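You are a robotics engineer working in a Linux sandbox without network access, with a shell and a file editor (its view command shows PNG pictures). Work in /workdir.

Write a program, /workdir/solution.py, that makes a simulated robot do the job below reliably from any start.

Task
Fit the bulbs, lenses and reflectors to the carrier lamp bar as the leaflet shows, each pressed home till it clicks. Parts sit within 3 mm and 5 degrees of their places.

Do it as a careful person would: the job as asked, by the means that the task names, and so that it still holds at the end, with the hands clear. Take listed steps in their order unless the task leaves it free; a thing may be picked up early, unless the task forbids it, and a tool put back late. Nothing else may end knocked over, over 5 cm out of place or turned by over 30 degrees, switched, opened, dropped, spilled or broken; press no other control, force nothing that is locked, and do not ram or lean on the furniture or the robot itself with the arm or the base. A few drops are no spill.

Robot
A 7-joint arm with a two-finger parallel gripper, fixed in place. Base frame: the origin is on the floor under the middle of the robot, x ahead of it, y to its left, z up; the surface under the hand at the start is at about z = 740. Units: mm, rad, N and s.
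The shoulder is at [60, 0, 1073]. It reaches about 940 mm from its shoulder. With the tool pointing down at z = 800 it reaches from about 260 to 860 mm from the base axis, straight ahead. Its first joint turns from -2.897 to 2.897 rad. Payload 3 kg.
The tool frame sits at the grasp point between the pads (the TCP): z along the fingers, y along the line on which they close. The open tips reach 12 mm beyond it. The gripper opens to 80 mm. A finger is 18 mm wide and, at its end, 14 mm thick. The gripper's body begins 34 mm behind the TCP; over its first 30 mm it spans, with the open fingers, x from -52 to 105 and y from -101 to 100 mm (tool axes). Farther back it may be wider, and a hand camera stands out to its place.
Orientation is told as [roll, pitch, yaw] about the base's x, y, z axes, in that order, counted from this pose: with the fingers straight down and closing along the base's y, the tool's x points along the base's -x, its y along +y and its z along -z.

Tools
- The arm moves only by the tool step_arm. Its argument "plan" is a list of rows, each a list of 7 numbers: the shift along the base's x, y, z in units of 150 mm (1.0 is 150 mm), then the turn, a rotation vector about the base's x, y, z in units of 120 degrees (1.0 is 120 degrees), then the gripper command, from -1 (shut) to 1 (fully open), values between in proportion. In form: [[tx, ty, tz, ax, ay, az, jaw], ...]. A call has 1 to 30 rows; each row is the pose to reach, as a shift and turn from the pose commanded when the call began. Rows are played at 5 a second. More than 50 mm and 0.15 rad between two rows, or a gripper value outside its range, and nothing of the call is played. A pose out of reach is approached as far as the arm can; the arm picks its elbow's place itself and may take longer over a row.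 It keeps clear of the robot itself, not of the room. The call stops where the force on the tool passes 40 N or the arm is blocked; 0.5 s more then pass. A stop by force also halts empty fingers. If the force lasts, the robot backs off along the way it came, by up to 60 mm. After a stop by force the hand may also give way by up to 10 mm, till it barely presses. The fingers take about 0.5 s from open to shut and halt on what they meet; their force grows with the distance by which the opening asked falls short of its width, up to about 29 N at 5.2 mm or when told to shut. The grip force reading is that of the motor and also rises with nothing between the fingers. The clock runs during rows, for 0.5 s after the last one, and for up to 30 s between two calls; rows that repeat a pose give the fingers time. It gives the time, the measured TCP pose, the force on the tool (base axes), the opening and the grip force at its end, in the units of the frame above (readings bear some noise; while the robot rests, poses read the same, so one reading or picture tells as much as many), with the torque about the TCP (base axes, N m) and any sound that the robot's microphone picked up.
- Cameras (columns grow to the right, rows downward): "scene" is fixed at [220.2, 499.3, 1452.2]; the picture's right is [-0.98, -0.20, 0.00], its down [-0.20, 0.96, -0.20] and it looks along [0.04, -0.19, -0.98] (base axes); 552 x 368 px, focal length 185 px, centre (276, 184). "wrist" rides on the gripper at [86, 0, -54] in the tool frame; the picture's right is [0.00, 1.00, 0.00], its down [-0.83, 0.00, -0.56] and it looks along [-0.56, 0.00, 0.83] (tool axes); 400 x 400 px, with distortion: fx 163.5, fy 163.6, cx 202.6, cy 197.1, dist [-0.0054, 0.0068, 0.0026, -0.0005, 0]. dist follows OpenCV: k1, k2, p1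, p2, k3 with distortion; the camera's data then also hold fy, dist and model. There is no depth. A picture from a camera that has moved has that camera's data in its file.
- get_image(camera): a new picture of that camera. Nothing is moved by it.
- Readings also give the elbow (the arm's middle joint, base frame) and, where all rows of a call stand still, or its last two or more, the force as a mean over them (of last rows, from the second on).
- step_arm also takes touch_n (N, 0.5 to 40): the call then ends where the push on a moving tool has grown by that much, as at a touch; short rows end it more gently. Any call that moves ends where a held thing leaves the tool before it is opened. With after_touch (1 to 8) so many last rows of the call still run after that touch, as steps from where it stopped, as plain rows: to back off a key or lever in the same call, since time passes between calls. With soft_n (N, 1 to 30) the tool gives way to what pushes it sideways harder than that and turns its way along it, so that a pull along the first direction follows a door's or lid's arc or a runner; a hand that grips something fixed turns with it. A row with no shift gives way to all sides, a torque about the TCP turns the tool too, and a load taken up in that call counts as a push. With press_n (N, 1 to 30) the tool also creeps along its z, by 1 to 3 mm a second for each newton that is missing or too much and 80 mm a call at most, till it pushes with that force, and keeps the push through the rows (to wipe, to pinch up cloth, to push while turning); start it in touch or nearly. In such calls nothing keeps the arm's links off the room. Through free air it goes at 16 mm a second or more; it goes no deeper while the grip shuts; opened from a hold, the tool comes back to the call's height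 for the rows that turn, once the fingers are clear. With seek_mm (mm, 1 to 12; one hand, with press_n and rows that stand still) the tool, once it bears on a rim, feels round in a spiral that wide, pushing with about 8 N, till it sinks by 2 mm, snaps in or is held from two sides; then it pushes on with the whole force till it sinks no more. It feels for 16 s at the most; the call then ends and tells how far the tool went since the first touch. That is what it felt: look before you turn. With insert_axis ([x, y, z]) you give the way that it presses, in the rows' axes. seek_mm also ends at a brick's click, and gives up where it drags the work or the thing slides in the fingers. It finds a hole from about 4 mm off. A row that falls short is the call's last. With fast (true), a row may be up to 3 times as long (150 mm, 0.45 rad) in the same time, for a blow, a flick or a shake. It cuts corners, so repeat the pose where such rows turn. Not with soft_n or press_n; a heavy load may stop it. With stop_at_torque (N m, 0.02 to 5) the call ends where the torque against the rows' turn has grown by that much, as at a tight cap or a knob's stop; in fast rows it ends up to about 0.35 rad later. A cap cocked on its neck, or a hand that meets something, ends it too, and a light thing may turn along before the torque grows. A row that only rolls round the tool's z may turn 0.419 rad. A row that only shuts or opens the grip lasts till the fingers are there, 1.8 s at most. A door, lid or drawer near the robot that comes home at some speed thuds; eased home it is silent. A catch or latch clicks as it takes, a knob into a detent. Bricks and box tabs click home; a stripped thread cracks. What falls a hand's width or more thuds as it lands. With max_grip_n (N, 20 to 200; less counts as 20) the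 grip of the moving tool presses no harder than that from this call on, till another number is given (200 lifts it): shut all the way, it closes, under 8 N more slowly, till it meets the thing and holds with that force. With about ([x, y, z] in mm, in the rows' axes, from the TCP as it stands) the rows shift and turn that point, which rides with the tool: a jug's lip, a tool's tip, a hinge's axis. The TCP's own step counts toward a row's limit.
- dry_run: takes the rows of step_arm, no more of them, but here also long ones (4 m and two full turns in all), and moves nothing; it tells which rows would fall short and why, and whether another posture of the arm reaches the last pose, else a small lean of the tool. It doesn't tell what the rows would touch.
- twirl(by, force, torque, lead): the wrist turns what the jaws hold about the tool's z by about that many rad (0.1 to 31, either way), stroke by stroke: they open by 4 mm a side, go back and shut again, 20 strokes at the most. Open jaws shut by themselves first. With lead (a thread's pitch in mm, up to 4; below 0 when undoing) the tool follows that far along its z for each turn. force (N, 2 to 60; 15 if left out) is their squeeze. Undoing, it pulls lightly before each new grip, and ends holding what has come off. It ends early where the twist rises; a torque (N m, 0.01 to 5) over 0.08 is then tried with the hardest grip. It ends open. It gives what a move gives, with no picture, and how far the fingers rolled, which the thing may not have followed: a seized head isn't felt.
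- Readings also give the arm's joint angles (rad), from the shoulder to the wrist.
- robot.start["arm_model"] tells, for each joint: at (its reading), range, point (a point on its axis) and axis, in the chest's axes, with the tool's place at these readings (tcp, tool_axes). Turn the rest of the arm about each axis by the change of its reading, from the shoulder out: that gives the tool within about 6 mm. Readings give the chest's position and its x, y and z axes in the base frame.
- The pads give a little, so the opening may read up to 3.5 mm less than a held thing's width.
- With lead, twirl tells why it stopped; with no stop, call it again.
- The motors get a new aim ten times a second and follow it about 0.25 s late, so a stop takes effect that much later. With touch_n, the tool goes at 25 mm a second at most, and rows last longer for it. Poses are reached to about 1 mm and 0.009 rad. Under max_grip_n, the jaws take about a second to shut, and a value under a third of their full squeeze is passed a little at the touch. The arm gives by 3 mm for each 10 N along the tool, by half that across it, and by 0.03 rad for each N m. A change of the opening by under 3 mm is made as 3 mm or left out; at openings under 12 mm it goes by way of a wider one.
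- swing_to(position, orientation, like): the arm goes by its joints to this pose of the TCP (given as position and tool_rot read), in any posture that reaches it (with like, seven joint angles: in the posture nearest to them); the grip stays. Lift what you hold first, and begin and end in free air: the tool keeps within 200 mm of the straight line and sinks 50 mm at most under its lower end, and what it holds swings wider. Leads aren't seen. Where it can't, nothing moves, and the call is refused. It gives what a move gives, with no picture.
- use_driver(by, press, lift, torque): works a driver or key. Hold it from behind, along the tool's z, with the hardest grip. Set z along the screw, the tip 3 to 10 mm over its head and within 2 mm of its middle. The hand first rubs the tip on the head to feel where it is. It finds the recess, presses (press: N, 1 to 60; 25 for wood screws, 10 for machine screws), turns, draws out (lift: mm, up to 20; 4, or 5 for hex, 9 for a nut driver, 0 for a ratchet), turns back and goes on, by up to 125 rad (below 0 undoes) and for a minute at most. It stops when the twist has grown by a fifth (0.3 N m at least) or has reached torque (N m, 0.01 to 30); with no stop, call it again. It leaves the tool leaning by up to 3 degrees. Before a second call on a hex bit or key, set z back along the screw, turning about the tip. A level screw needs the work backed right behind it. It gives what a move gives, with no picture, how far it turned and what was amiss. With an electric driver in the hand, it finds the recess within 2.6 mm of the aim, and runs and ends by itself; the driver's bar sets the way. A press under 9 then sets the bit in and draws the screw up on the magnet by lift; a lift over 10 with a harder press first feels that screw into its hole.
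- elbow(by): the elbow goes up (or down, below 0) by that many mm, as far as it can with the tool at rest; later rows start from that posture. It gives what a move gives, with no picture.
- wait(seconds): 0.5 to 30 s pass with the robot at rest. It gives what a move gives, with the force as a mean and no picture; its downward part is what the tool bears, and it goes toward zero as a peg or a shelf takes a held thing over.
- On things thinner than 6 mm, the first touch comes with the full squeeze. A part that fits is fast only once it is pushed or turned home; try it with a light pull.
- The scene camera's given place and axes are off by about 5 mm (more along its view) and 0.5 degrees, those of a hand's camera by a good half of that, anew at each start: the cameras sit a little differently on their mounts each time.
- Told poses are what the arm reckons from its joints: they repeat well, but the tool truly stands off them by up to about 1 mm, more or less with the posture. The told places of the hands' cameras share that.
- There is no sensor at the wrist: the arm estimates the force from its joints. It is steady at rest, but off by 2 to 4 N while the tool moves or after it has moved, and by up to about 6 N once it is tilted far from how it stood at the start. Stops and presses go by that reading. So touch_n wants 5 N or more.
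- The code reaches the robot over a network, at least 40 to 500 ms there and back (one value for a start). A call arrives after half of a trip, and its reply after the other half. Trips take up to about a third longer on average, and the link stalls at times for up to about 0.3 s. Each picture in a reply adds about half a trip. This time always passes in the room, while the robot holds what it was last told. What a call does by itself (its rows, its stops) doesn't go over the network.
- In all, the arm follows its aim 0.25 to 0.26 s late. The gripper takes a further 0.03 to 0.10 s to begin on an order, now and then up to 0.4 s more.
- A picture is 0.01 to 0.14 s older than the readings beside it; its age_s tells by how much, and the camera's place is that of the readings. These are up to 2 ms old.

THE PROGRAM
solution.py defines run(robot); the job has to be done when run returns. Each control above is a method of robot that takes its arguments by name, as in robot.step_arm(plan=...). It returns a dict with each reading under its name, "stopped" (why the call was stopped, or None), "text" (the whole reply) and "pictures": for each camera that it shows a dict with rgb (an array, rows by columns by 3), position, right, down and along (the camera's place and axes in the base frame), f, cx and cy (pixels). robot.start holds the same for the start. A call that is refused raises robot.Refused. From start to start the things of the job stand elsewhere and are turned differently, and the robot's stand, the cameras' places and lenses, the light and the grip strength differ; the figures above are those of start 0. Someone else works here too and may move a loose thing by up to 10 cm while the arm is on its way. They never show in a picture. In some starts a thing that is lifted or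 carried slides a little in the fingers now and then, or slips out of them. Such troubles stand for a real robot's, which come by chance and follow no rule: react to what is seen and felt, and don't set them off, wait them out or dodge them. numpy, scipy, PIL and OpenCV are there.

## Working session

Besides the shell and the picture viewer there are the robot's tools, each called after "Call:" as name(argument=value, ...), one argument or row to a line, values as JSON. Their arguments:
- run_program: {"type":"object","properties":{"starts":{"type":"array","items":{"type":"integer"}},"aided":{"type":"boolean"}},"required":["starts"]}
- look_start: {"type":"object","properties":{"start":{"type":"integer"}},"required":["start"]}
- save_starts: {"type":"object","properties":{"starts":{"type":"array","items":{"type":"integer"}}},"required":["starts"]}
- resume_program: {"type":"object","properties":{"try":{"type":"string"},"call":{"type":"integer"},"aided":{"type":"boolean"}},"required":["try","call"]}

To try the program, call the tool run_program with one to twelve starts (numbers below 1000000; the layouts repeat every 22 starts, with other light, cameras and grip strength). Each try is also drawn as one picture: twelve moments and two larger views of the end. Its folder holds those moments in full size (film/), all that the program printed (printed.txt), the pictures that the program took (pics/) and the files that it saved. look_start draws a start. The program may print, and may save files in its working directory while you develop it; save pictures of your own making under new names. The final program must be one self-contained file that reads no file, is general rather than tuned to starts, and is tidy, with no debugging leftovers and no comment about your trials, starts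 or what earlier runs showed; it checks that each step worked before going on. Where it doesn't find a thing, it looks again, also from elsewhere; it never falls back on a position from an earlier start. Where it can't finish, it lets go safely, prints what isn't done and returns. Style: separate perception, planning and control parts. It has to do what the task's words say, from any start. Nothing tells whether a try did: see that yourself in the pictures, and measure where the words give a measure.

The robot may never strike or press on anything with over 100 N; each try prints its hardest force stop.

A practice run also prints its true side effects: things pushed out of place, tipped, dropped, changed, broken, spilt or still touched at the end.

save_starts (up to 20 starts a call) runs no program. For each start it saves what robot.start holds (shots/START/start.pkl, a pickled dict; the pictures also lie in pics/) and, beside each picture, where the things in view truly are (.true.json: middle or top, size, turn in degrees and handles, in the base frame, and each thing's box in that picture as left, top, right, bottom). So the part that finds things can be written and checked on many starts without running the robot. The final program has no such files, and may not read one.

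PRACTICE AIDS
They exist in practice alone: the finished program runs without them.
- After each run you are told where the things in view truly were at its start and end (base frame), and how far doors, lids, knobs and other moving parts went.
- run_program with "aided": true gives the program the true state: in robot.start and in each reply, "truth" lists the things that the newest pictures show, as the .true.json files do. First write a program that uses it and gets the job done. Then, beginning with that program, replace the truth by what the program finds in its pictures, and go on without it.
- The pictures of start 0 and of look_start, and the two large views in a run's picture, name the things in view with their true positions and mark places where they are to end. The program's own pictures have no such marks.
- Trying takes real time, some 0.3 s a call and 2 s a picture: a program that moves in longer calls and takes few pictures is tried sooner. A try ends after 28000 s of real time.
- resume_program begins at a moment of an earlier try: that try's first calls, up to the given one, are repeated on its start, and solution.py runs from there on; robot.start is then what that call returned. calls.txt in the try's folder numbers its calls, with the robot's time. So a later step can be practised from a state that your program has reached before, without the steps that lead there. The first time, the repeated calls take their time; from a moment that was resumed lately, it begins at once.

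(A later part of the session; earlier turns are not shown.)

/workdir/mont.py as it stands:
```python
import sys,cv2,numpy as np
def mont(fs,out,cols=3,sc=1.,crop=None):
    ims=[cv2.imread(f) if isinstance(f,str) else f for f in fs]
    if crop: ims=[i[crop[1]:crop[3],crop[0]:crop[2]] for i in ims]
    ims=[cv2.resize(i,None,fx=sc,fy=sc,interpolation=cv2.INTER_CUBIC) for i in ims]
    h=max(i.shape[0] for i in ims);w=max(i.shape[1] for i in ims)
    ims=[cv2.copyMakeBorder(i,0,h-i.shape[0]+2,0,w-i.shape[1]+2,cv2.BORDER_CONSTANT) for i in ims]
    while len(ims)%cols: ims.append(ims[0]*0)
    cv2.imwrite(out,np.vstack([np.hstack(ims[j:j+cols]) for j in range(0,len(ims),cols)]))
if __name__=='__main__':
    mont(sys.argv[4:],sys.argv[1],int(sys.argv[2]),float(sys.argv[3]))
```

```bash
cd /workdir && cat src/c_planning.py
```

```text
# ======================================================================================
# Planning
# ======================================================================================

class Kinematics:
    """The arm's model; every method takes many postures at once."""

    def __init__(self, start):
        model = start["arm_model"]
        chest = Pose(np.array(start["chest position"], float), np.array(start["chest axes"], float).T)
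        self.at = np.array(model["at"], float)
        self.low, self.high = np.array(model["range"], float).T
        self.low[3] = max(self.low[3], 0.45)    # with a straighter elbow the reach shrinks again
        self.points = chest(model["point"])
        axes = np.array(model["axis"], float) @ chest.R.T
        self.axes = axes / np.linalg.norm(axes, axis=1)[:, None]
        self.tool = chest @ Pose(np.array(model["tcp"], float), turn(turn_of(np.array(model["tool_axes"], float).T)))
        self.shoulder = self.points[0]

    def forward(self, joints):
        """The tool's places and axes, and each joint's point and axis."""
        R, shift = np.tile(np.eye(3), (len(joints), 1, 1)), np.zeros((len(joints), 3))
        points, axes = np.empty((2, len(joints), 7, 3))
        for j in range(7):
            points[:, j], axes[:, j] = R @ self.points[j] + shift, R @ self.axes[j]
            angle, cross = (joints[:, j] - self.at[j])[:, None, None], np.cross(np.eye(3), self.axes[j])
            R = R @ (np.eye(3) + np.sin(angle) * cross + (1 - np.cos(angle)) * (cross @ cross))
            shift = points[:, j] - R @ self.points[j]
        return R @ self.tool.p + shift, R @ self.tool.R, points, axes

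    def pose(self, joints):
        p, R, _, _ = self.forward(joints[None])
        return Pose(p[0], R[0])

    def solve(self, p, R, seeds, easing=0):
        """Postures near the seeds and whether each reaches its pose; easing rounds draw them off the joints' ends."""
        joints = seeds.copy()
        middle, half = (self.low + self.high) / 2, (self.high - self.low) / 2
        for k in range(easing + 10):
            at, facing, points, axes = self.forward(joints)
            miss = np.c_[(p - at) / 300, turn_of(R @ facing.transpose(0, 2, 1))]
            slopes = np.concatenate([np.cross(axes, at[:, None] - points) / 300, axes], axis=2)
            inverse = slopes @ np.linalg.inv(slopes.transpose(0, 2, 1) @ slopes + 1e-3 * np.eye(6))
            spread = (joints - middle) / half
            ease = -0.15 * (3 * spread ** 7 + spread * [0, 0, 1.5, 0, 0.1, 0, 0]) * (k < easing)
            step = ease + (inverse @ (miss - (ease[:, None] @ slopes)[:, 0])[..., None])[..., 0]
            step /= np.maximum(1, abs(step).max(1) / 0.35)[:, None]
            joints = np.clip(joints + step, self.low + 0.1, self.high - 0.1)
        return joints, np.linalg.norm(miss, axis=1) < 0.003

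    def seeds(self, p, R, wrist):
        """First guesses with the elbow up and the wrist's two bending joints as given."""
        joints = np.tile([0.0, 0.7, 0.0, 1.9, *wrist, 0.0], (len(p), 1))
        joints[:, 0] = np.arctan2(p[:, 1] - self.shoulder[1], p[:, 0] - self.shoulder[0])
        left = self.forward(joints)[1].transpose(0, 2, 1) @ R
        middle = (self.low[6] + self.high[6]) / 2
        joints[:, 6] = middle + wrap(np.arctan2(left[:, 1, 0] - left[:, 0, 1], left[:, 0, 0] + left[:, 1, 1]) - middle)
        return joints

    def strain(self, joints):
        """A cost for postures near the joints' ends, with the elbow swung out or the wrist turned over."""
        margin = np.minimum(joints - self.low, self.high - joints)
        return 12 * np.square(np.maximum(0.45 - margin, 0)).sum(1) + 0.4 * abs(joints[:, 2]) + 0.1 * abs(joints[:, 4])


def box_skin(low, high, spacing=7.0):
    """Points on the faces of a box."""
    lines = [np.linspace(a, b, int(np.ceil((b - a) / spacing)) + 1) for a, b in zip(low, high)]
    points = np.array(list(itertools.product(*lines)))
    return points[np.any(np.isclose(points, low) | np.isclose(points, high), axis=1)]


BODY_SKIN = np.vstack([box_skin(*box) for box in BODY_BOXES])
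FINGER_SKIN = np.vstack([box_skin(*box, 5.0) for box in finger_boxes(0.0)])


def finger_skin(opening):
    half = len(FINGER_SKIN) // 2
    return FINGER_SKIN + np.repeat([[0, -opening / 2, 0], [0, opening / 2, 0]], half, axis=0)


def finger_depth(facing):
    """How far the lowest corner of the fingers lies under the TCP."""
    return float(-(FINGER_SKIN @ facing[2]).min())


def clearance(points, solids, limit=30.0):
    """The least distance from the points to the solids, up to the limit."""
    low, high = points.min(0), points.max(0)
    least = limit
    for solid in solids:
        if np.linalg.norm(solid.middle - np.clip(solid.middle, low, high)) < solid.radius + limit:
            least = min(least, float((solid.normals @ points.T - solid.offsets[:, None]).max(0).min()))
    return least


@dataclass(frozen=True, eq=False)
class Load:
    """A part in the hand."""
    kind: Kind
    pose: Pose      # in the tool frame
    width: float    # between the pads

    def skin(self):
        half = np.array(self.kind.size) / 2
        return self.pose(box_skin(-half, half, 10.0))


@dataclass(frozen=True, eq=False)
class Reach:
    """A pose of the hand for some work, and the way to it: down from a hover pose."""
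    pose: Pose
    opening: float
    cost: float
    load: Load = None           # what the hand will hold, or holds
    hover: Pose = None
    posture: np.ndarray = None  # at the hover pose


def cheapest_first(reaches):
    return sorted(reaches, key=lambda reach: reach.cost)


class Planner:
    """Chooses grasps, views and routes that the arm reaches without touching anything."""

    GAP = 3.0           # least distance from the hand to a thing
    CRUISE = 64.0       # least height over the table on the way, so that a lens passes under

    def __init__(self, kinematics, scene):
        self.kinematics, self.scene = kinematics, scene

    # ---- Clearance and reach ----

    def room(self, pose, opening, solids):
        """The hand's clearance at work; the fingertips alone may come close to what lies under them."""
        body, fingers = pose(BODY_SKIN), pose(finger_skin(opening))
        if fingers[:, 2].min() < self.scene.table + 0.9 or body[:, 2].min() < self.scene.table + 4:
            return -1.0
        return min(clearance(body, solids, 14.0), clearance(fingers + 2.5 * UP, solids, 14.0))

    def arm_room(self, joints):
        """The clearance of wrist and forearm from the low things on the table, and from the tall ones."""
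        p, R, points, _ = self.kinematics.forward(joints)
        balls = [(p - R[:, :, 2] * back, radius) for back, radius in ((130, 50), (180, 55), (240, 58))]
        balls += [(points[:, 4] + t * (points[:, 3] - points[:, 4]), radius)
                  for t, radius in ((0, 70), (0.25, 90), (0.6, 75), (1, 80))]
        middles, radii = np.array([middle for middle, _ in balls]), np.array([[radius] for _, radius in balls])
        lenses = [part.solid() for part in self.scene.loose if part.kind.family == "lens"]
        distances = [solid.distance(middles) for solid in self.scene.leaflet_solids() + self.scene.fitted_solids() + lenses]
        return (np.min(distances + [middles[..., 2] - self.scene.table - SOCKET_TOP], axis=0) - radii).min(0)

    def hover_over(self, pose, skin):
        """The lowest pose straight above from which the hand can travel."""
        points, solids = pose(skin), self.scene.solids()
        rise = max(0.0, self.scene.table + self.CRUISE + 4 - points[:, 2].min())
        while rise < 160 and clearance(points + rise * UP, solids) < 18:
            rise += 8
        return pose.shifted(rise * UP)

    def hand_skin(self, opening, load=None):
        return np.vstack([BODY_SKIN, finger_skin(opening)] + ([load.skin()] if load else []))

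    def postures(self, poses, now):
        """For each pose the best posture and its cost, which is infinite where there is none."""
        p, R = np.array([pose.p for pose in poses]), np.array([pose.R for pose in poses])
        seeds = [self.kinematics.seeds(p, R, wrist) for wrist in ((0, 0.8), (1.7, 0.7), (-1.7, 0.7), (0, -0.3))]
        seeds.append(np.tile(now, (len(p), 1)))
        joints, reached = self.kinematics.solve(np.vstack([p] * len(seeds)), np.vstack([R] * len(seeds)),
                                                np.vstack(seeds), easing=30)
        cost = self.kinematics.strain(joints) + 0.25 * np.linalg.norm(joints - now, axis=1)
        cost = np.where(reached & (self.arm_room(joints) > 5), cost, np.inf).reshape(len(seeds), -1)
        return joints.reshape(len(seeds), -1, 7)[cost.argmin(0), np.arange(len(p))], cost.min(0)

    def choose(self, options, now, solids, accept=None, gap=GAP, patience=200):
        """The best of these reaches that is clear, within reach and accepted, with its hover pose; or None.

        The options come cheapest first; no more than patience of them are put to accept.
        """
        clear = (replace(option, cost=option.cost + 0.15 * (14 - room))
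                 for option in options if (room := self.room(option.pose, option.opening, solids)) >= gap)
        while some := list(itertools.islice(clear, 40)):
            joints, costs = self.postures([option.pose for option in some], now)
            for i in np.argsort(costs + [option.cost for option in some])[:np.isfinite(costs).sum()]:
                hover = self.hover_over(some[i].pose, self.hand_skin(some[i].opening, some[i].load))
                posture, reached = self.kinematics.solve(hover.p[None], hover.R[None], joints[i][None], easing=6)
                reach = replace(some[i], hover=hover, posture=posture[0])
                if reached[0] and (accept is None or accept(reach)):
                    return reach
                if (patience := patience - 1) == 0:
                    return None
        return None

    # ---- Routes ----

    def route(self, start, goal, opening, load):
        """Postures to swing through from start to goal, or None."""
        skin, solids = self.hand_skin(opening, load)[::2], self.scene.solids()

        def rooms(joints):
            p, R, _, _ = self.kinematics.forward(joints)
            clouds = [skin @ facing.T + at for at, facing in zip(p, R)]
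            return np.minimum(self.arm_room(joints) + 10, [
                min(clearance(cloud, solids), cloud[:, 2].min() - self.scene.table - self.CRUISE + 15) for cloud in clouds])

        def passable(a, b):
            joints = np.linspace(a, b, int(abs(b - a).max() / 0.05) + 3)
            p = self.kinematics.forward(joints)[0]
            strays = np.linalg.norm(p - np.linspace(p[0], p[-1], len(p)), axis=1).max()
            sinks = min(p[0, 2], p[-1, 2]) - p[:, 2].min()
            return strays < 130 and sinks < 35 and rooms(joints).min() >= need

        def between(a, b, depth):
            if passable(a, b):
                return [b]
            if depth == 0:
                return None
            ends = self.kinematics.forward(np.array([a, b]))[0] - self.kinematics.shoulder
            middle = (a + b) / 2
            azimuth = bearing(ends[0]) + wrap(bearing(ends[1]) - bearing(ends[0])) / 2
            radius, height = np.hypot(ends[:, 0], ends[:, 1]).mean(), ends[:, 2].max()
            places = np.array([self.kinematics.shoulder + max(radius - pull, 420) * heading(azimuth) + (height + rise) * UP
                               for rise, pull in ((15, 0), (50, 30), (100, 70), (170, 140))])
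            vias, _ = self.kinematics.solve(places, self.kinematics.pose(middle).R[None], np.tile(middle, (len(places), 1)))
            for via in vias[rooms(vias) >= need]:
                first = between(a, via, depth - 1)
                second = first and between(via, b, depth - 1)
                if second:
                    return first + second
            return None

        need = min(13.0, rooms(np.array([start, goal])).min() - 3)
        return next(filter(None, (between(start, goal, depth) for depth in range(4))), None)

    # ---- Views ----

    def outward(self, point):
        return bearing(point - self.kinematics.shoulder)

    def view(self, options, now):
        """The best of these (camera place, tool axes, cost) as a reach, or None."""
        skin, solids = self.hand_skin(80.0), self.scene.solids()

        def free(pose):
            points = pose(skin)
            return clearance(points, solids) > 20 and points[:, 2].min() > self.scene.table + self.CRUISE + 4

        reaches = cheapest_first(Reach(Pose(eye - R @ CAMERA_AT, R), 80.0, cost) for eye, R, cost in options)
        return self.choose((reach for reach in reaches if free(reach.pose)), now, solids)

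    def view_from_above(self, point, now, height=165.0, unlike=None):
        """A view of this place, from as nearly straight above as the arm can; turned well away from the pose unlike."""
        out, options = self.outward(point), []
        for back, higher, swing, tip in itertools.product((0, 50, 110, 190), (0, 60), range(-150, 151, 30), (20, 8)):
            eye = np.array([*point[:2], self.scene.table + height + higher]) - back * heading(out)
            slant = np.arctan2(back, height + higher)
            pitch = deg(tip + 8) - slant * np.cos(deg(swing))
            R = hand_axes(out + deg(swing), pitch, -slant * np.sin(deg(swing)) * 0.5)
            if unlike is None or np.linalg.norm(turn_of(R @ unlike.R.T)) > deg(70):
                options.append((eye, R, back / 25 + higher / 40 + abs(swing) / 400))
        return self.view(options, now)

    def view_at(self, point, yaw, pitch, distance, now):
        """A view with this place in the middle of the picture, from about this direction."""
        options = []
        for swing, tip, farther in itertools.product((0, -15, 15, -30, 30), (0, -8, 8, -16), (0, 40, 90)):
            R = hand_axes(yaw + deg(swing), pitch + deg(tip))
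            options.append((point - R @ CAMERA_ALONG * (distance + farther), R, abs(swing) / 8 + abs(tip) / 4 + farther / 20))
        return self.view(options, now)

    # ---- Grasps ----

    def grasp(self, part, facing, offset, height, width, cost, play):
        """A grasp with the TCP so far off the part's middle and so high, or as low as the fingertips allow."""
        spot = part.pose([*offset, 0])
        pose = Pose(np.array([*spot[:2], part.floor + max(height, finger_depth(facing) + 1.5)]), facing)
        # The closing pads turn the part square to them.
        squared = about_z(wrap(bearing(facing[:, 1]) - part.pose.yaw, np.pi / 2)) @ part.pose.R
        held = Pose(spot - squared @ [*offset, 0], squared)
        return Reach(pose, min(80.0, width + play), cost, Load(part.kind, pose.inverse() @ held, width))

    def fitting_grasps(self, part):
        """Grasps from which the part can be fitted."""
        kind, yaw = part.kind, part.pose.yaw
        if kind.family == "bulb":
            # The hand leans over the glass, so that a quarter turn stands the bulb on its stem.
            return [self.grasp(part, hand_axes(yaw, deg(pitch)), (max(8.0, BULB_GRIP - kind.seat), 0), 0, kind.size[1],
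                               abs(pitch - 45) / 6 + (18 - play) / 8, play)
                    for pitch, play in itertools.product((45, 41, 49), (18, 11))]
        if kind.family == "lens":
            return [self.grasp(part, hand_axes(yaw + swing, deg(pitch)), (0, 0), height, kind.size[1],
                               abs(pitch) / 10 + (height - 36) / 20 + (24 - play) / 10, play)
                    for swing, pitch, height, play in itertools.product((0, np.pi), (0, -12, 12), (36, 45), (24, 12))]
        return [self.grasp(part, hand_axes(deg(swing)), (0, 0), 14.5, kind.size[1], (20 - play) / 10, play)
                for swing, play in itertools.product(range(0, 360, 15), (20, 10))]

    def usual_grasp(self, kind):
        """The best of the fitting grasps, for a part with room all round."""
        return cheapest_first(self.fitting_grasps(Part(kind, self.scene.bar.shifted(kind.size[2] / 2 * UP))))[0]

    def moving_grasps(self, part):
        """Grasps that serve to lay the part elsewhere."""
        kind, yaw = part.kind, part.pose.yaw
        length, width, height = kind.size
        if kind.family == "reflector":
            ways, heights = [(swing, (0, 0), width, 0.0, 14) for swing in range(0, 360, 15)], (0,)
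        elif kind.family == "bulb":
            # Pads that close askew turn the bulb as they meet it.
            ways = [(swing + askew, (along, 0), width, abs(askew) / 12 + (6 - along) / 6, play + abs(askew) * 0.35)
                    for swing in (0, 180) for askew in (0, -20, 20, -40, 40) for along in (6, 0) for play in (14, 8)]
            ways += [(swing + askew, (0, aside), length, 4 + abs(aside) / 4 + abs(askew) / 12, play)
                     for swing in (90, 270) for askew in (0, -25, 25) for aside in (0, -5, 5) for play in (12, 7)]
            heights = (0, height / 2 + 8)
        else:
            inset = length / 2 - 18
            ways = [(swing + askew, (along, 0), width, abs(askew) / 8 + abs(along) / 30, 26 if askew else 18)
                    for swing in ((0, 90, 180, 270) if length == width else (0, 180))
                    for askew in (0, -20, 20) for along in ((0,) if length == width else (0, -inset, inset))]
            heights = (36, 44)
        return [self.grasp(part, hand_axes(yaw + deg(swing), deg(pitch)), offset, z, span,
                           cost + abs(pitch) / 20 + z / 40 - play / 30, play)
                for (swing, offset, span, cost, play), pitch, z
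                in itertools.product(ways, (0, -10, 10, -20, 20, -30, 30, 40, 48), heights)]

    def pick(self, part, grasps, now, without=(), accept=None, gap=GAP, patience=200):
        """The best of these grasps, or None."""
        own = [part.solid()]
        sparing = (grasp for grasp in cheapest_first(grasps) if clearance(grasp.pose(BODY_SKIN), own) > 2)
        return self.choose(sparing, now, self.scene.solids(without=(part, *without)), accept, gap, patience)

    def pick_to_fit(self, part, side, now):
        """The best grasp with which the part can be taken and fitted as it lies, or None."""
        return self.pick(part, self.fitting_grasps(part), now, patience=12,
                         accept=lambda grasp: self.fitting(grasp.load, side, grasp.posture, (part,)))

    # ---- Placings ----

    def fitting(self, load, side, now, without=()):
        """The reach that puts a held part in its place on the bar, or None."""
        place = self.scene.place(load.kind, side)
        swings = (0, 180) if load.kind.family == "lens" else range(0, 360, 10)
        options = [Reach(Pose(place.p, about_z(deg(swing)) @ place.R) @ load.pose.inverse(), load.width + 8, 0.0, load)
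                   for swing in swings]
        return self.choose(options, now, self.scene.solids(without))

    def free_poses(self, kind, near, avoid, solids):
        """Poses in which a part may lie on the table, with their costs, cheapest first."""
        spots = self.scene.spots + kind.size[2] / 2 * UP
        radius = np.hypot(*(spots - self.kinematics.shoulder)[:, :2].T)
        free = np.min([solid.distance(spots) for solid in solids], axis=0) - kind.size[0] / 2
        cost = np.linalg.norm(spots - near, axis=1) / 200 + abs(radius - 560) / 80 - np.minimum(free, 60) / 25
        if avoid is not None:
            cost += 4 * ramp(-self.scene.bar_solids()[0].distance(spots), -120, -60)
            free[np.linalg.norm(spots - avoid, axis=1) < 190] = 0
        usable = np.flatnonzero((free > 12) & (radius > 340) & (radius < 780))
        for i, swing in itertools.product(usable[np.argsort(cost[usable])], range(-150, 181, 30)):
            yield Pose(spots[i], about_z(self.outward(spots[i]) + deg(swing))), cost[i]

    def laying(self, load, now, near, ready=False, avoid=None, without=()):
        """The reach that lays a held part on a free spot of the table, or None.

        With ready, the usual grasp can take it from there; with avoid, it lies well off that place and the bar.
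        """
        solids = self.scene.solids(without)

        def holding(load, opening, poses):
            return (Reach(pose @ load.pose.inverse(), opening, cost, load) for pose, cost in poses)

        def lay_at(poses):
            return self.choose(holding(load, load.width + 12, poses), now, solids)

        def lay_for(grasp):
            return lay_at([(grasp.pose @ grasp.load.pose, 0.0)])

        poses = self.free_poses(load.kind, near, avoid, solids)
        if not ready:
            return lay_at(poses)
        usual = self.usual_grasp(load.kind)
        grasp = self.choose(holding(usual.load, usual.opening, poses), now, solids, lay_for, gap=6.5, patience=60)
        return grasp and lay_for(grasp)

    def dragging(self, part, now):
        """The reach that sets the shut fingertips on a far part, and the shift that brings it nearer; or None."""
        solids, out = self.scene.solids(without=(part,)), self.outward(part.pose.p)
        half = np.array(part.kind.size) / 2
        skin = part.pose(box_skin(-half, half, 10.0))

        def free_run(way):
            need = min(10.0, clearance(skin, solids) - 1)
            blocked = (run for run in range(10, 110, 10) if clearance(skin + run * way, solids) < need)
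            return next(blocked, 110) - 10

        def gain(shift):
            return -shift @ heading(out)

        def best_shift(reach):
            return next((shift for shift in shifts if gain(shift) > 15 and all(
                self.room(reach.pose.shifted(t * shift), 0.0, solids) >= self.GAP for t in (0.25, 0.5, 0.75, 1.0))), None)

        ways = [-heading(out + deg(swing)) for swing in range(-60, 61, 15)]
        shifts, options = sorted((free_run(way) * way for way in ways), key=gain, reverse=True), []
        for swing, lean, spin, beyond in itertools.product((0, -20, 20), (25, 35, 45, 55), range(0, 360, 30), (8, 0, -10)):
            facing = hand_axes(out + deg(swing), -deg(lean)) @ about_z(deg(spin))
            corners = FINGER_SKIN @ facing.T
            tip = corners[corners[:, 2] < corners[:, 2].min() + 1].mean(0)
            pose = Pose(part.pose.p + half[2] * UP + beyond * heading(out) - tip, facing)
            options.append(Reach(pose, 0.0, lean / 30 + abs(np.sin(deg(spin))) - beyond / 10))
        reach = self.choose(cheapest_first(options), now, solids, lambda reach: best_shift(reach) is not None)
        return reach and (reach, best_shift(reach))
```

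```bash
cd /workdir && cat src/d_control.py
```

```text
# ======================================================================================
# Control
# ======================================================================================

class Trouble(Exception):
    """A move did not go as planned."""


class Arm:
    """The robot's calls and its latest readings."""

    def __init__(self, robot):
        self.robot = robot
        self.opening = 80.0     # as asked
        self.clicks = 0
        self._read(robot.start)

    def _read(self, reply):
        facing = Rotation.from_euler("xyz", reply["tool_rot"]).as_matrix() @ FINGERS_DOWN
        self.pose = Pose(np.array(reply["position"], float), facing)
        self.joints = np.array(reply["joint angles"], float)
        self.force = np.array(reply["wrist_force"], float)
        self.width = float(reply["gripper_width"])
        self.stopped = reply.get("stopped")
        self.clicks += any(sound in str(reply.get("heard", "")) for sound in ("snap", "click"))
        return reply

    def shift(self, vector, rotation=np.zeros(3), step=30.0, rest=0, **options):
        """Move along a straight line, with rest rows at its end."""
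        count = max(1, int(np.ceil(max(np.linalg.norm(vector) / step, np.linalg.norm(rotation) / 0.12))))
        stride = np.r_[np.asarray(vector) / 150, np.asarray(rotation) / deg(120)] / count
        jaw = float(np.clip(self.opening / 40 - 1, -1, 1))
        while count > 0:
            rows = [[*(k * stride).tolist(), jaw] for k in range(1, min(count, 30 - rest) + 1)]
            count -= len(rows)
            self._read(self.robot.step_arm(plan=rows + rows[-1:] * (rest if count == 0 else 0), **options))
            if self.stopped:
                return

    def line(self, goal, **options):
        """Go straight to a pose; as the move is reckoned from the readings, it also trims a remaining error."""
        self.shift(goal.p - self.pose.p, turn_of(goal.R @ self.pose.R.T), **options)

    def swing(self, pose, posture):
        """Go by the joints; False if the robot refuses."""
        angles = Rotation.from_matrix(pose.R @ FINGERS_DOWN).as_euler("xyz")
        try:
            self._read(self.robot.swing_to(position=pose.p.tolist(), orientation=angles.tolist(), like=posture.tolist()))
        except self.robot.Refused:
            return False
        return True

    def jaws(self, opening):
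        if opening != self.opening:
            self.opening = opening
            self.shift(np.zeros(3), rest=1)

    def picture(self):
        self._read(self.robot.wait(seconds=0.5))
        return View(self.robot.get_image(camera="wrist")["pictures"]["wrist"], self.pose, self.width)


class Hand:
    """Guarded moves and skills; each checks its outcome and raises Trouble if that is wrong."""

    FIRM = 34.0     # the hardest push on a part, N
    GIVE = 0.45     # how far the arm gives, mm per N

    def __init__(self, arm, planner):
        self.arm, self.planner, self.scene = arm, planner, planner.scene
        self.load = None

    # ---- Moving about ----

    def holds(self):
        return self.load is not None and -4.5 < self.arm.width - self.load.width < 2.5

    def check_load(self):
        if self.load is not None and not self.holds():
            name, self.load = self.load.kind.name, None
            raise Trouble(f"the {name} is not between the fingers")

    def travel(self, reach):
        """Swing to the hover pose of a reach."""
        arm, kinematics = self.arm, self.planner.kinematics
        route = self.planner.route(arm.joints, reach.posture, max(arm.width, arm.opening), self.load)
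        if route is None:
            raise Trouble("no free way for the arm")
        for posture in route:
            if not arm.swing(kinematics.pose(posture), posture):
                for between in np.linspace(arm.joints, posture, 5)[1:]:
                    if not arm.swing(kinematics.pose(between), between):
                        arm.line(kinematics.pose(between))
                    if arm.stopped:
                        break
            self.check_load()
            if arm.stopped or np.linalg.norm(arm.pose.p - kinematics.pose(posture).p) > 15:
                raise Trouble("the arm was held up on its way")

    def lower(self, goal, step=5.0, touch=7.0):
        """Go down to a pose until something bears the hand; gives the height that is left."""
        for _ in range(5):
            height = self.arm.pose.p[2]
            self.arm.line(goal, step=step, touch_n=touch)
            self.check_load()
            if not self.arm.stopped or height - self.arm.pose.p[2] < 0.5:
                break
        return float(self.arm.pose.p[2] - goal.p[2])

    def feel_down(self, pose, beyond, touch=5.0):
        """Creep down to a pose and a little beyond it; gives the height over the pose at which that ended."""
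        return self.lower(pose.shifted(-beyond * UP), step=1.5, touch=touch) - beyond

    def lower_freely(self, goal):
        """Go down to a pose that should be clear, and settle there."""
        if self.lower(goal) > 2.5 or np.linalg.norm(self.arm.pose.p - goal.p) > 6:
            raise Trouble("the hand met something on its way down")
        self.settle(goal)

    def settle(self, goal):
        for _ in range(2):
            if np.linalg.norm(self.arm.pose.p - goal.p) > 0.6:
                self.arm.line(goal, rest=1)

    def rise(self):
        """Go straight up until the hand is free to travel."""
        skin = self.planner.hand_skin(self.arm.width, self.load)
        rise = self.planner.hover_over(self.arm.pose, skin).p - self.arm.pose.p
        if rise[2] > 2:
            self.arm.shift(rise + 2 * UP, step=14.0)
        self.check_load()

    def look(self, reach):
        self.travel(reach)
        self.arm.jaws(80.0)
        return self.arm.picture().mount(self.scene.mount)

    # ---- Taking and laying down ----

    def take(self, part, grasp):
        """Grip a part and lift it. It is looked at once more from just above, as it may have been moved."""
        arm, goal = self.arm, grasp.pose
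        self.travel(grasp)
        arm.jaws(grasp.opening)
        if has_moved(arm.picture().mount(self.scene.mount), part):
            raise Trouble(f"the {part.kind.name} is not where it was")
        self.lower_freely(goal.shifted(4 * UP))
        gap = goal.p[2] - finger_depth(goal.R) - part.floor
        if gap < 3.5:
            # The fingertips come close to the surface, so they feel for its true height first.
            goal = goal.shifted(np.clip(self.feel_down(goal.shifted(-gap * UP), 4.0), -3, 3) * UP)
        self.settle(goal)
        arm.jaws(0.0)
        self.load = replace(grasp.load, pose=grasp.load.pose.shifted((goal.p - arm.pose.p) @ arm.pose.R * [1, 0, 1]))
        self.check_load()
        self.scene.loose.remove(part)
        self.rise()

    def let_go(self, play):
        """Open the fingers by this much and go up."""
        self.arm.jaws(min(80.0, self.load.width + play))
        self.load = None
        self.rise()

    def lay(self, reach):
        """Lay the held part on the table; gives it as it should lie there."""
        self.travel(reach)
        self.lower(reach.pose.shifted(8 * UP))
        if self.feel_down(reach.pose, 5.0) < -3.5:
            raise Trouble("no table was felt under the part")
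        part = Part(self.load.kind, reach.pose @ self.load.pose)
        self.scene.loose.append(part)
        self.let_go(12.0)
        return part

    def drag(self, part, reach, shift):
        """Press lightly on a lens and draw it over the table."""
        arm = self.arm
        self.travel(reach)
        arm.jaws(0.0)
        arm.line(reach.pose.shifted(10 * UP), step=5.0, touch_n=7.0)
        if abs(self.feel_down(reach.pose, 8.0)) > 5:
            raise Trouble(f"the top of the {part.kind.name} was not felt")
        arm.shift(-7.0 * self.GIVE * UP)
        arm.shift(shift, step=5.0, touch_n=20.0)
        part.pose = part.pose.shifted(shift)
        self.rise()

    # ---- Fitting ----

    def seek(self, width):
        """Feel round for the way in; True once the part has sunk or is held from the sides."""
        self.arm.shift(np.zeros(3), rest=2, press_n=14.0, seek_mm=width, insert_axis=[0.0, 0.0, -1.0])
        self.check_load()
        return "sank" in (self.arm.stopped or "")

    def push(self):
        """Push down, harder step by step, until it clicks or the push is firm; then take the push back."""
        arm, clicks = self.arm, self.arm.clicks
        idle, aim = arm.force[2], arm.pose.p[2]
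        for _ in range(16):
            missing = self.FIRM - (arm.force[2] - idle)
            if arm.clicks > clicks or missing < 2:
                break
            step = min(2.2, missing * self.GIVE)
            arm.shift(-step * UP, rest=1)
            aim = arm.pose.p[2] if arm.stopped else aim - step
        arm.shift(max(0.0, arm.pose.p[2] - aim - 1.0) * UP, rest=1)

    def insert(self, seat):
        """Set the held part on its place and press it home till it clicks."""
        arm, clicks = self.arm, self.arm.clicks
        self.lower(seat.shifted(18 * UP))
        self.settle(seat.shifted(18 * UP))
        entered = self.feel_down(seat, 4.0, touch=9.0) < 4.0 or arm.clicks > clicks or self.seek(4.0) or self.seek(7.0)
        if entered and arm.clicks == clicks:
            self.push()
        if arm.clicks == clicks:
            raise Trouble(f"the {self.load.kind.name} did not click, {arm.pose.p[2] - seat.p[2]:.1f} mm over its seat")
```

```bash
cd /workdir && cat src/e_job.py src/z_dev.py
```

```text
# ======================================================================================
# The job
# ======================================================================================

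def step_name(kind, side):
    return f"{'left' if side < 0 else 'right'} {kind.name}"


class Job:
    ATTEMPTS = 16   # rounds of looking and handling for each part

    def __init__(self, robot):
        self.start = robot.start
        self.arm, self.kinematics = Arm(robot), Kinematics(robot.start)
        self.scene = self.planner = self.hand = None
        self.station = None     # the view of the whole bar
        self.tracker = None
        self.current = None     # the part that is being worked on

    # ---- Getting to know the table ----

    def find_bar(self):
        """The bar's rough pose, from the first pictures or else from a look round."""
        arm, pictures = self.arm, self.start["pictures"]
        views = [View(pictures["scene"]), View(pictures["wrist"], arm.pose, arm.width)]
        bar = spot_bar(views, TABLE_GUESS, 0.3)
        home = bearing(arm.pose.p - self.kinematics.shoulder)
        for swing in (0, 40, 80, -40, -80):
            if bar is not None:
                break
            azimuth = home + deg(swing)
            place = np.array([*(self.kinematics.shoulder + 450 * heading(azimuth))[:2], TABLE_GUESS + 340])
            arm.swing(Pose(place, hand_axes(azimuth)), np.r_[azimuth, 0, 0, 2.2, 0, 1, 0])
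            views.append(arm.picture())
            bar = spot_bar(views, TABLE_GUESS, 0.3)
        if bar is None:
            raise Trouble("the lamp bar is nowhere in sight")
        return bar

    def facing_frame(self):
        """The bar's frame with y pointing away from the robot."""
        bar = self.scene.bar
        return bar if bar.R[:, 1] @ (bar.p - self.kinematics.shoulder) > 0 else Pose(bar.p, bar.R @ about_z(np.pi))

    def overviews(self):
        """Pictures from high over the near side of the table."""
        frame, shoulder, views = self.facing_frame(), self.kinematics.shoulder * [1, 1, 0], []
        for x in sorted((-360, -120, 120, 360), key=lambda x: x * np.sign(frame.local(self.arm.pose.p)[0]), reverse=True):
            out = frame([x, -110, 0]) * [1, 1, 0] - shoulder
            options = []
            for radius, pitch in itertools.product((1.0, 0.92, 0.84), (4, 12)):
                R = hand_axes(frame.yaw + np.pi / 2 - x / 1440, deg(pitch))
                place = shoulder + out * radius * min(1, 640 / np.linalg.norm(out)) + (self.scene.table + 290) * UP
                options.append((place + R @ CAMERA_AT, R, 30 * (1 - radius) + pitch / 4))
            reach = self.planner.view(options, self.arm.joints)
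            if reach is not None:
                views.append(self.hand.look(reach))
        return views

    def bar_views(self):
        """Near pictures of the bar from very different sides, which also show how the camera sits on the hand."""
        frame, views = self.facing_frame(), []
        sense = np.sign(frame.local(self.arm.pose.p)[0]) or 1.0
        for x, swing, pitch, distance in ((200, 0, -28, 230), (120, -80, 5, 190), (0, 0, 30, 190),
                                          (-120, 80, 5, 190), (-200, 0, -28, 230)):
            reach = self.planner.view_at(frame([sense * x, 0, BAR_TOP]), frame.yaw + deg(90 + sense * swing),
                                         deg(pitch), distance, self.arm.joints)
            if reach is not None:
                views.append(self.hand.look(reach))
        return views

    def survey(self):
        """Find the bar, the leaflet, the blocks and the parts, and calibrate the hand's camera."""
        self.scene = scene = Scene(self.find_bar())
        self.planner = Planner(self.kinematics, scene)
        self.hand = Hand(self.arm, self.planner)
        scene.leaflet = self.facing_frame() @ flat_pose(0, 110, 0, 0), 450.0    # all that it may take up
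        views = self.overviews()
        bar = spot_bar(views, scene.table, 0.35, scene.bar)
        if bar is None:
            raise Trouble("the lamp bar is not where it seemed to be")
        scene.bar, scene.mount, _ = fit_bar(views, right_way_round(views, bar), scene.mount)
        scene.leaflet = spot_leaflet(views, scene) or scene.leaflet
        near = self.bar_views()
        scene.bar, scene.mount, agreeing = fit_bar(views + near, scene.bar, scene.mount)
        if agreeing < 600:
            raise Trouble("the lamp bar could not be measured")
        views = [view.mount(scene.mount) for view in views + near]
        scene.leaflet = spot_leaflet(views, scene) or scene.leaflet
        scene.blocks = spot_blocks(views, scene)
        scene.loose = merge_parts([part for view in views for part in spot_parts(view, scene)])
        self.check_bar()
        for part in [part for part in scene.loose if part.quality < SURE]:
            self.inspect(part)
        scene.spots = table_spots(scene)

    def check_bar(self):
        """Look at the whole bar, always from the same pose, and follow it if it has shifted; gives the view."""
        scene, frame = self.scene, self.facing_frame()
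        self.station = self.station or self.planner.view_at(frame([0, 35, 0]), frame.yaw + np.pi / 2, deg(26), 340,
                                                            self.arm.joints)
        if self.station is None:
            raise Trouble("the lamp bar can't be looked at")
        view = self.hand.look(self.station)
        self.tracker = self.tracker or BarTracker(view, scene.bar)
        bar = self.tracker.follow(view, scene)
        if bar is None:
            raise Trouble("the lamp bar is not seen well")
        scene.bar = bar
        update_parts(view, scene)
        return view

    def look_down_on(self, point, height=165.0, unlike=None):
        reach = self.planner.view_from_above(point, self.arm.joints, height, unlike)
        return reach and self.hand.look(reach)

    def inspect(self, part):
        """Measure a part from just above, if need be from two sides; False if it isn't there."""
        scene, view = self.scene, None
        for height in (165.0, 185.0):
            view = part in scene.loose and self.look_down_on(part.pose.p, height, view and view.hand)
            if not view:
                break
            aimed_at, part.quality, part.detail = part.pose.p, 0.0, 0.0
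            update_parts(view, scene)
            if part.quality > SURE and (flat_distance(part.pose.p, aimed_at) < 15 or height > 165):
                break
        if part.quality < SURE:
            scene.loose = [other for other in scene.loose if other is not part]
        elif part.kind is AMBER_LENS and view:
            part.pose = ribs_across(view, part)
        return part in scene.loose

    def search(self, kind):
        """Look over the table, beginning near the hand, until an untried loose part of this kind shows."""
        scene, start = self.scene, self.arm.pose.p
        spots = [scene.bar([x, y, 0]) for x in range(-450, 451, 180) for y in (-150, 150)]
        alike = [part for part in scene.loose if part.kind.colour == kind.colour and part.kind is not kind]
        for target in sorted(spots, key=lambda spot: flat_distance(spot, start)) + alike:
            if any(part.kind is kind and part.failures < 2 for part in scene.loose):
                return
            if isinstance(target, Part):
                self.inspect(target)
            elif view := self.look_down_on(target, 240.0):
                update_parts(view, scene)

    # ---- Handling one part ----

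    def choose_part(self, kind, side):
        """The loose part for this place: the one in hand so far, or the one that lies more to that side."""
        self.search(kind)
        parts = [part for part in self.scene.loose if part.kind is kind]
        if not parts:
            raise Trouble(f"no loose {kind.name} is in sight")
        return min(parts, key=lambda part: (part.failures // 2, part is not self.current,
                                            -side * self.scene.bar.local(part.pose.p)[0]))

    def move_part(self, part, ready=False, avoid=None, gap=Planner.GAP):
        """Lay a part where it can be fitted from, or away from the place avoid; gives it, or None if that can't be."""
        planner, layings = self.planner, []

        def can_lay(grasp):
            layings.append(planner.laying(grasp.load, grasp.posture, part.pose.p, ready, avoid, (part,)))
            return layings[-1]

        grasp = planner.pick(part, planner.moving_grasps(part), self.arm.joints, accept=can_lay, gap=gap, patience=6)
        if grasp is None:
            return None
        self.hand.take(part, grasp)
        return self.hand.lay(layings[-1])

    def clear_away(self, point, helps, keep):
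        """Move a loose part near this place without which helps() holds; False if there is none."""
        near = [part for part in self.scene.loose if part is not keep and flat_distance(part.pose.p, point) < 220]
        near.sort(key=lambda part: flat_distance(part.pose.p, point))
        groups = [(part,) for part in near] + list(itertools.combinations(near[:4], 2)) + [tuple(near)]
        blockers = dict.fromkeys(part for group in groups if helps(group) for part in group)
        return any(not self.inspect(part) or self.move_part(part, avoid=point) for part in blockers)

    def make_ready(self, part, side):
        """Do one thing that brings a part nearer to being fitted, when it can't be as it lies."""
        planner, place = self.planner, self.scene.place(part.kind, side)

        def fits(without):
            return planner.fitting(planner.usual_grasp(part.kind).load, side, self.arm.joints, (part, *without))

        def grips(without):
            return planner.pick(part, planner.moving_grasps(part), self.arm.joints, without)

        if not fits(()):
            if not self.clear_away(place.p, fits, part):
                raise Trouble(f"the hand has no room at the place of the {part.kind.name}")
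        elif moved := self.move_part(part, ready=True) or self.move_part(part, ready=True, gap=1.2):
            self.current = moved
        elif not grips(()) and self.clear_away(part.pose.p, grips, part):
            pass
        elif drag := part.kind.family != "bulb" and planner.dragging(part, self.arm.joints):
            self.hand.drag(part, *drag)
        elif moved := self.move_part(part):
            self.current = moved
        else:
            raise Trouble(f"the hand has no room at the {part.kind.name}")

    def try_to_fit(self, kind, side):
        """One round: look at a part, then fit it or make it ready for that."""
        planner, hand = self.planner, self.hand
        self.current = part = self.choose_part(kind, side)
        if not self.inspect(part) or part.kind is not kind:
            return
        grasp = planner.pick_to_fit(part, side, self.arm.joints)
        if grasp is None:
            self.make_ready(part, side)
            return
        hand.take(part, grasp)
        reach = planner.fitting(hand.load, side, self.arm.joints) or planner.fitting(grasp.load, side, grasp.posture)
        hand.travel(reach)
        hand.insert(reach.pose)
        self.scene.fitted.append((kind, side))
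        hand.let_go(8.0)
        self.confirm(kind, side)

    def confirm(self, kind, side):
        """See that a part has stayed in its place, looking more closely in doubt."""
        def shows(view):
            part = Part(kind, self.scene.place(kind, side))
            return not view or colour_share(view, part, ~view.free)[0] > 0.35

        if not shows(self.check_bar()) and not shows(self.look_down_on(self.scene.place(kind, side).p, 200.0)):
            self.scene.fitted.remove((kind, side))
            raise Trouble(f"the {kind.name} has not stayed in its place")

    def free_hand(self):
        """Raise the hand and lay down whatever it holds."""
        hand, planner = self.hand, self.planner
        if not hand.holds():
            hand.load = None
            self.arm.jaws(max(self.arm.opening, min(80.0, self.arm.width + 10)))
        hand.rise()
        if hand.load is not None:
            start = hand.load, self.arm.joints, self.arm.pose.p
            reach = planner.laying(*start, ready=True) or planner.laying(*start)
            if reach is None:
                raise Trouble("there is no free spot on the table")
            self.current = hand.lay(reach)

    def fit(self, kind, side):
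        troubled = False
        for _ in range(self.ATTEMPTS):
            try:
                if troubled:
                    self.free_hand()
                    self.check_bar()
                troubled = False
                if (kind, side) not in self.scene.fitted:
                    self.try_to_fit(kind, side)
                if (kind, side) in self.scene.fitted:
                    return
            except Trouble as trouble:
                print(f"{step_name(kind, side)}: {trouble}")
                troubled = True
                if self.current is not None:
                    self.current.failures += 1
        raise Trouble(f"the {step_name(kind, side)} could not be fitted")

    def work(self):
        self.survey()
        for kind, side in STEPS:
            self.fit(kind, side)

    def give_up(self):
        """Leave the hand empty and clear of the work, as far as that can be done."""
        for _ in range(3 if self.hand else 0):
            try:
                self.free_hand()
                return
            except Trouble as trouble:
                print(f"While letting go: {trouble}")


def run(robot):
    job = Job(robot)
    try:
        job.work()
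    except (Trouble, robot.Refused) as trouble:
        print(f"Stopped: {trouble}.")
        job.give_up()
    open_steps = [step_name(*step) for step in STEPS if job.scene is None or step not in job.scene.fitted]
    print("Not done: " + ", ".join(open_steps) if open_steps else "All parts are fitted and clicked home.")


# ---- dev only ----
import pickle, time, traceback
_LOG = open('log.txt', 'w', buffering=1)
_print = print
def _l(*a): _print(*a, file=_LOG)
_r = lambda v, n=1: np.round(np.asarray(v, float), n).tolist()
_STD = {'stopped','text','time_s','position','tool_rot','wrist_force','moment','gripper_width','grasp_force','joint angles','elbow',"joints allow a turn about the tool's z of",'chest position','chest axes','truth','pictures','mean force','stops so far'}
class _Spy:
    def __init__(s, robot): s.r = robot; s.start = robot.start; s.Refused = robot.Refused; s.n = 0; s.job = None; s.t = 0; s.truth = None
    def __getattr__(s, name):
        def call(**kw):
            s.n += 1
            try: d = getattr(s.r, name)(**kw)
            except s.r.Refused as e: _l('  #%d' % s.n, name, 'REFUSED', str(e)[:200]); raise
            if name == 'get_image': d = {**s.last, **d}
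            s.last = d; s.t = d['time_s']; ex = {k: v for k, v in d.items() if k not in _STD}
            if name == 'get_image':
                c = dict(d['pictures'][kw['camera']]); c['p'] = np.array(d['position']); c['R'] = Rotation.from_euler('xyz', d['tool_rot']).as_matrix() @ FINGERS_DOWN
                c['truth'] = s.truth = d.get('truth'); c['width'] = d['gripper_width']; j = s.job; c['joints'] = d['joint angles']
                if j and j.scene:
                    sc = j.scene; f = lambda p: (p.p, p.R)
                    c['scene'] = dict(bar=f(sc.bar), mount=sc.mount, leaflet=sc.leaflet and (f(sc.leaflet[0]), sc.leaflet[1]), blocks=[f(b) for b in sc.blocks], loose=[(p.kind.name, f(p.pose), p.quality, p.detail) for p in sc.loose], fitted=[(k.name, x) for k, x in sc.fitted], load=j.hand and j.hand.load and (j.hand.load.kind.name, f(j.hand.load.pose), j.hand.load.width))
                pickle.dump(c, open('p_%04d.pkl' % s.n, 'wb')); _l('  #%d pic' % s.n)
            elif name != 'wait':
                o = {k: v for k, v in kw.items() if k not in ('plan', 'position', 'orientation', 'like')}
                w = 'by %s' % _r(np.array(kw['plan'][-1][:3]) * 150) if 'plan' in kw else 'dq %.2f' % abs(np.array(d['joint angles']) - kw.get('like', 0)).max()
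                _l('  #%d %.0fs' % (s.n, s.t), name[:5], w, o or '', 'p', d['position'], 'F', d['wrist_force'], 'w', d['gripper_width'], 'q', _r(d['joint angles']), (d['stopped'] or '')[:70], ex or '')
            return d
        return call
def _wrap(cls, name, after=None):
    f = getattr(cls, name)
    def g(self, *a, **k):
        _l('>', name, *[(x.kind.name, _r(x.pose.p), round(np.degrees(x.pose.yaw)), 'q%.2f' % x.quality) if isinstance(x, Part) else x.name if isinstance(x, Kind) else ('cost %.1f' % x.cost, _r(x.pose.p), 'z', _r(x.pose.R[:, 2], 2), x.opening) if isinstance(x, Reach) else _r(x.p) if isinstance(x, Pose) else x if isinstance(x, (int, float)) else '' for x in a])
        try: r = f(self, *a, **k)
        except Trouble as e: _l('! TROUBLE in', name, e, 'call', SPY.n); raise
        if after: after(self, r, *a)
        return r
    setattr(cls, name, g)
def _true(kind, p):
    T = [t for t in SPY.truth or [] if kind.name in t['name']]
    return min(T, key=lambda t: np.linalg.norm(t['centre'] - p)) if T else None
def _insp(job, ok, part):
    t = _true(part.kind, part.pose.p)
    _l('= inspect', ok, part.kind.name, _r(part.pose.p), 'q%.2f' % part.quality, t and ('err', _r(part.pose.p - t['centre']), round(np.degrees(wrap(part.pose.yaw - deg(t['yaw']), np.pi))), t['tilt']))
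def _held(tag):
    def f(hand, *a):
        if AIDED and hand.load:
            hand.arm.picture(); p = hand.arm.pose @ hand.load.pose; t = _true(hand.load.kind, p.p)
            _l('= held', tag, hand.load.kind.name, t and (_r((t['centre'] - p.p) @ hand.arm.pose.R), 'world', _r(t['centre'] - p.p), 'tilt', t['tilt']))
    return f
def _surv(job, r):
    sc = job.scene; _l('= survey bar', _r(sc.bar.p), _r(np.degrees(sc.bar.yaw)), 'mount', _r(sc.mount[:3]), 'leaflet', _r(sc.leaflet[0].p, 0), round(sc.leaflet[1]), 'blocks', len(sc.blocks), [(p.kind.name, round(p.quality, 2)) for p in sc.loose])
def _bar(job, r):
    T = [t for t in SPY.truth or [] if 'carrier' in t['name']]; b = job.scene.bar
    _l('= bar', _r(b.p[:2]), _r(np.degrees(b.yaw), 2), T and ('err', _r((b.p - T[0]['centre']) @ b.R)[:2], _r(np.degrees(wrap(b.yaw - deg(T[0]['yaw']))), 2)), len(job.scene.loose))
for _n in ('move_part', 'make_ready', 'search', 'free_hand', 'fit', 'clear_away', 'confirm'): _wrap(Job, _n)
_wrap(Job, 'inspect', _insp); _wrap(Job, 'survey', _surv); _wrap(Job, 'check_bar', _bar)
_wrap(Hand, 'take', _held('lifted')); _wrap(Hand, 'travel', _held('moved')); _wrap(Hand, 'lay'); _wrap(Hand, 'drag'); _wrap(Hand, 'seek'); _wrap(Hand, 'push')
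_wrap(Hand, 'feel_down', lambda h, r, *a: _l('= felt %.1f' % r))
_wrap(Hand, 'insert', lambda h, r, *a: _l('= insert', h.load and h.load.kind.name, 'off', _r(h.arm.pose.p - a[0].p)))
def print(*a): _l('* ', *a)
_init = Job.__init__
def _ji(self, robot): _init(self, robot); robot.job = self
Job.__init__ = _ji
_run = run
def run(robot):
    global SPY, AIDED
    SPY = _Spy(robot); AIDED = robot.start.get('truth') is not None; t = time.process_time()
    try: globals().get('experiment', _run)(SPY)
    except Exception: _l(traceback.format_exc()); _print(traceback.format_exc()[-200:])
    _print(len(SPY.job.scene.fitted), 'fitted; calls', SPY.n, 'sim %.0f' % SPY.t, 'cpu %.0f' % (time.process_time() - t))
```

```bash
cd /workdir && cat t_common.py && cat summ.py && ls runs | tail -15
```

```text
import glob,pickle,time,json,sys,numpy as np,cv2
for f in sorted(glob.glob('/workdir/src/[a-e]_*.py')): exec(compile(open(f).read(),f,'exec'))
from mont import mont
def load(f): return pickle.load(open(f,'rb'))
def view(f,m=None):
    c=load(f); v=View(c,Pose(c['p'],c['R']),c['width']); v.truth=c['truth']; v.f=f
    return v if m is None else v.mount(m)
DIRS=[d for d in sorted(glob.glob('/workdir/runs/01[01]_start*')) if glob.glob(d+'/p_*cal.pkl')]
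KN={k.name:k for k in KINDS}
def scene_from(c):
    s=c['scene']; P=lambda t:Pose(*t); sc=Scene(P(s['bar'])); sc.mount=s['mount']; sc.leaflet=s['leaflet'] and (P(s['leaflet'][0]),s['leaflet'][1])
    sc.blocks=[P(b) for b in s['blocks']]; sc.loose=[Part(KN[n],P(p),q,d) for n,p,q,d in s['loose']]; sc.fitted=[(KN[n],x) for n,x in s['fitted']]
    return sc
def pics(run): return sorted(glob.glob('/workdir/runs/%s/p_*.pkl'%run))
def pic_before(run,line):
    import re
    L=open('/workdir/runs/%s/log.txt'%run).read().split('\n')[:line]
    n=[int(m.group(1)) for l in L if (m:=re.match(r'  #(\d+) pic',l))][-1]
    return '/workdir/runs/%s/p_%04d.pkl'%(run,n)
def vs(f):
    c=load(f); sc=scene_from(c); return view(f,sc.mount),sc
def overlay(v,sc=None,parts=()):
    im=np.clip(v.rgb[...,::-1],0,255).astype(np.uint8).copy()
    for p in list(parts)+(sc.loose if sc else []):
        if (v.camera.local(p.pose.p)[2]>20):
            h=cv2.convexHull(v.project(p.pose(p.kind.shell)).astype(np.float32)); cv2.polylines(im,[(h*16).astype(np.int32)],True,(0,255,0),1,cv2.LINE_AA,4)
    cv2.putText(im,v.f.split('/')[-2][4:]+' '+v.f[-8:-4],(2,12),0,.45,(255,255,0))
    return im
# compact summary of runs: summ.py runs...
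import sys,re,numpy as np
for d in sys.argv[1:]:
    L=open(d.rstrip('/')+'/log.txt').read().split('\n'); out=[]; felt=[]; bar=[]; ins=[]
    for i,l in enumerate(L,1):
        if l.startswith('* ') and 'All parts' not in l: out.append('\n    %d:%s\n   '%(i,l[2:110]))
        elif l.startswith('> lay'): out.append('m')
        elif l.startswith('> drag'): out.append('D')
        elif l.startswith('> seek'): out.append('s')
        elif l.startswith('> push'): out.append('p')
        elif l.startswith('> clear'): out.append('C')
        elif l.startswith('= insert'): out.append('|')
        elif l.startswith('= inspect False'): out.append('(x%d)'%i)
        elif l.startswith('Trace'): out.append('CRASH%d'%i)
        elif 'thud' in l: out.append('THUD%d'%i)
        elif 'REFUSED' in l: out.append('R%d'%i)
        elif re.search(r'stopped',l) and 'touch_n' not in l and 'seek' not in l: out.append('STOP%d'%i)
        if (m:=re.match(r"= bar .*'err', \[(.*?), (.*?)\], (.*?)\)",l)): bar.append([float(x) for x in m.groups()])
        if (m:=re.match(r"= inspect True.*'err', \[(.*?), (.*?),",l)): ins.append(np.hypot(*[float(x) for x in m.groups()]))
    print(d.split('/')[1],''.join(out),*(['bar',np.abs(bar).max(0)] if bar else []),*(['insp %.1f'%max(ins)] if ins else []))
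015_start52
015_start53
015_start54
016_start51
016_start54
017_start55
017_start56
017_start58
017_start59
017_start60
017_start61
017_start62
017_start63
017_start64
017_start65
```

```bash
cd /workdir && cat sl.sh cl.sh show.py && ./sl.sh $(ls -d runs/017_*58*) | sed -n 1,200p | cut -c1-200 | grep -n -i "amber lens" | head -30
```

```text
#!/bin/bash
# sl.sh run [from to] : compact step log
grep -nE '^(=|!|\*|> (fit|make_ready|search|free_hand|seek|push|clear_away|drag|lay)|Trace)' runs/$1/log.txt | sed -E "s/'(err|world|tilt|z)', //g; s/[()',]//g; s/([0-9]\.[0-9]{2})[0-9]+/\1/g; s/held /h /; s/inspect/insp/; s/ bulb/B/; s/TROUBLE in//" | cut -c1-140 | sed -n "${2:-1},${3:-400}p"
#!/bin/bash
# cl.sh run from to : compact call log by line numbers
sed -n "$2,$3p" runs/$1/log.txt | sed -E "s/ q \[[^]]*\]//; s/stopped in row ([0-9]+): (.{28}).*('heard': '[a-z]*').*/STOP\1 \2 \3/; s/stopped in row ([0-9]+): (.{28}).*/STOP\1 \2/; s/[(){}',]//g; s/step_ by//; s/insert_axis.*1.0\] p/p/" | cut -c1-170
# show.py run:line ... -> v/a.png
from t_common import *
ims=[]
for a in sys.argv[1:]:
    r,l=a.split(':'); f=pic_before(r,int(l)) if l[0]!='#' else '/workdir/runs/%s/p_%04d.pkl'%(r,int(l[1:]))
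    v,sc=vs(f); ims.append(overlay(v,sc)); print(a,[(p.kind.name,np.round(p.pose.p).tolist(),round(p.quality,2)) for p in spot_parts(v,sc)])
mont(ims,'v/a.png',min(3,len(ims)))grep: runs/runs/017_start58/log.txt: No such file or directory
```

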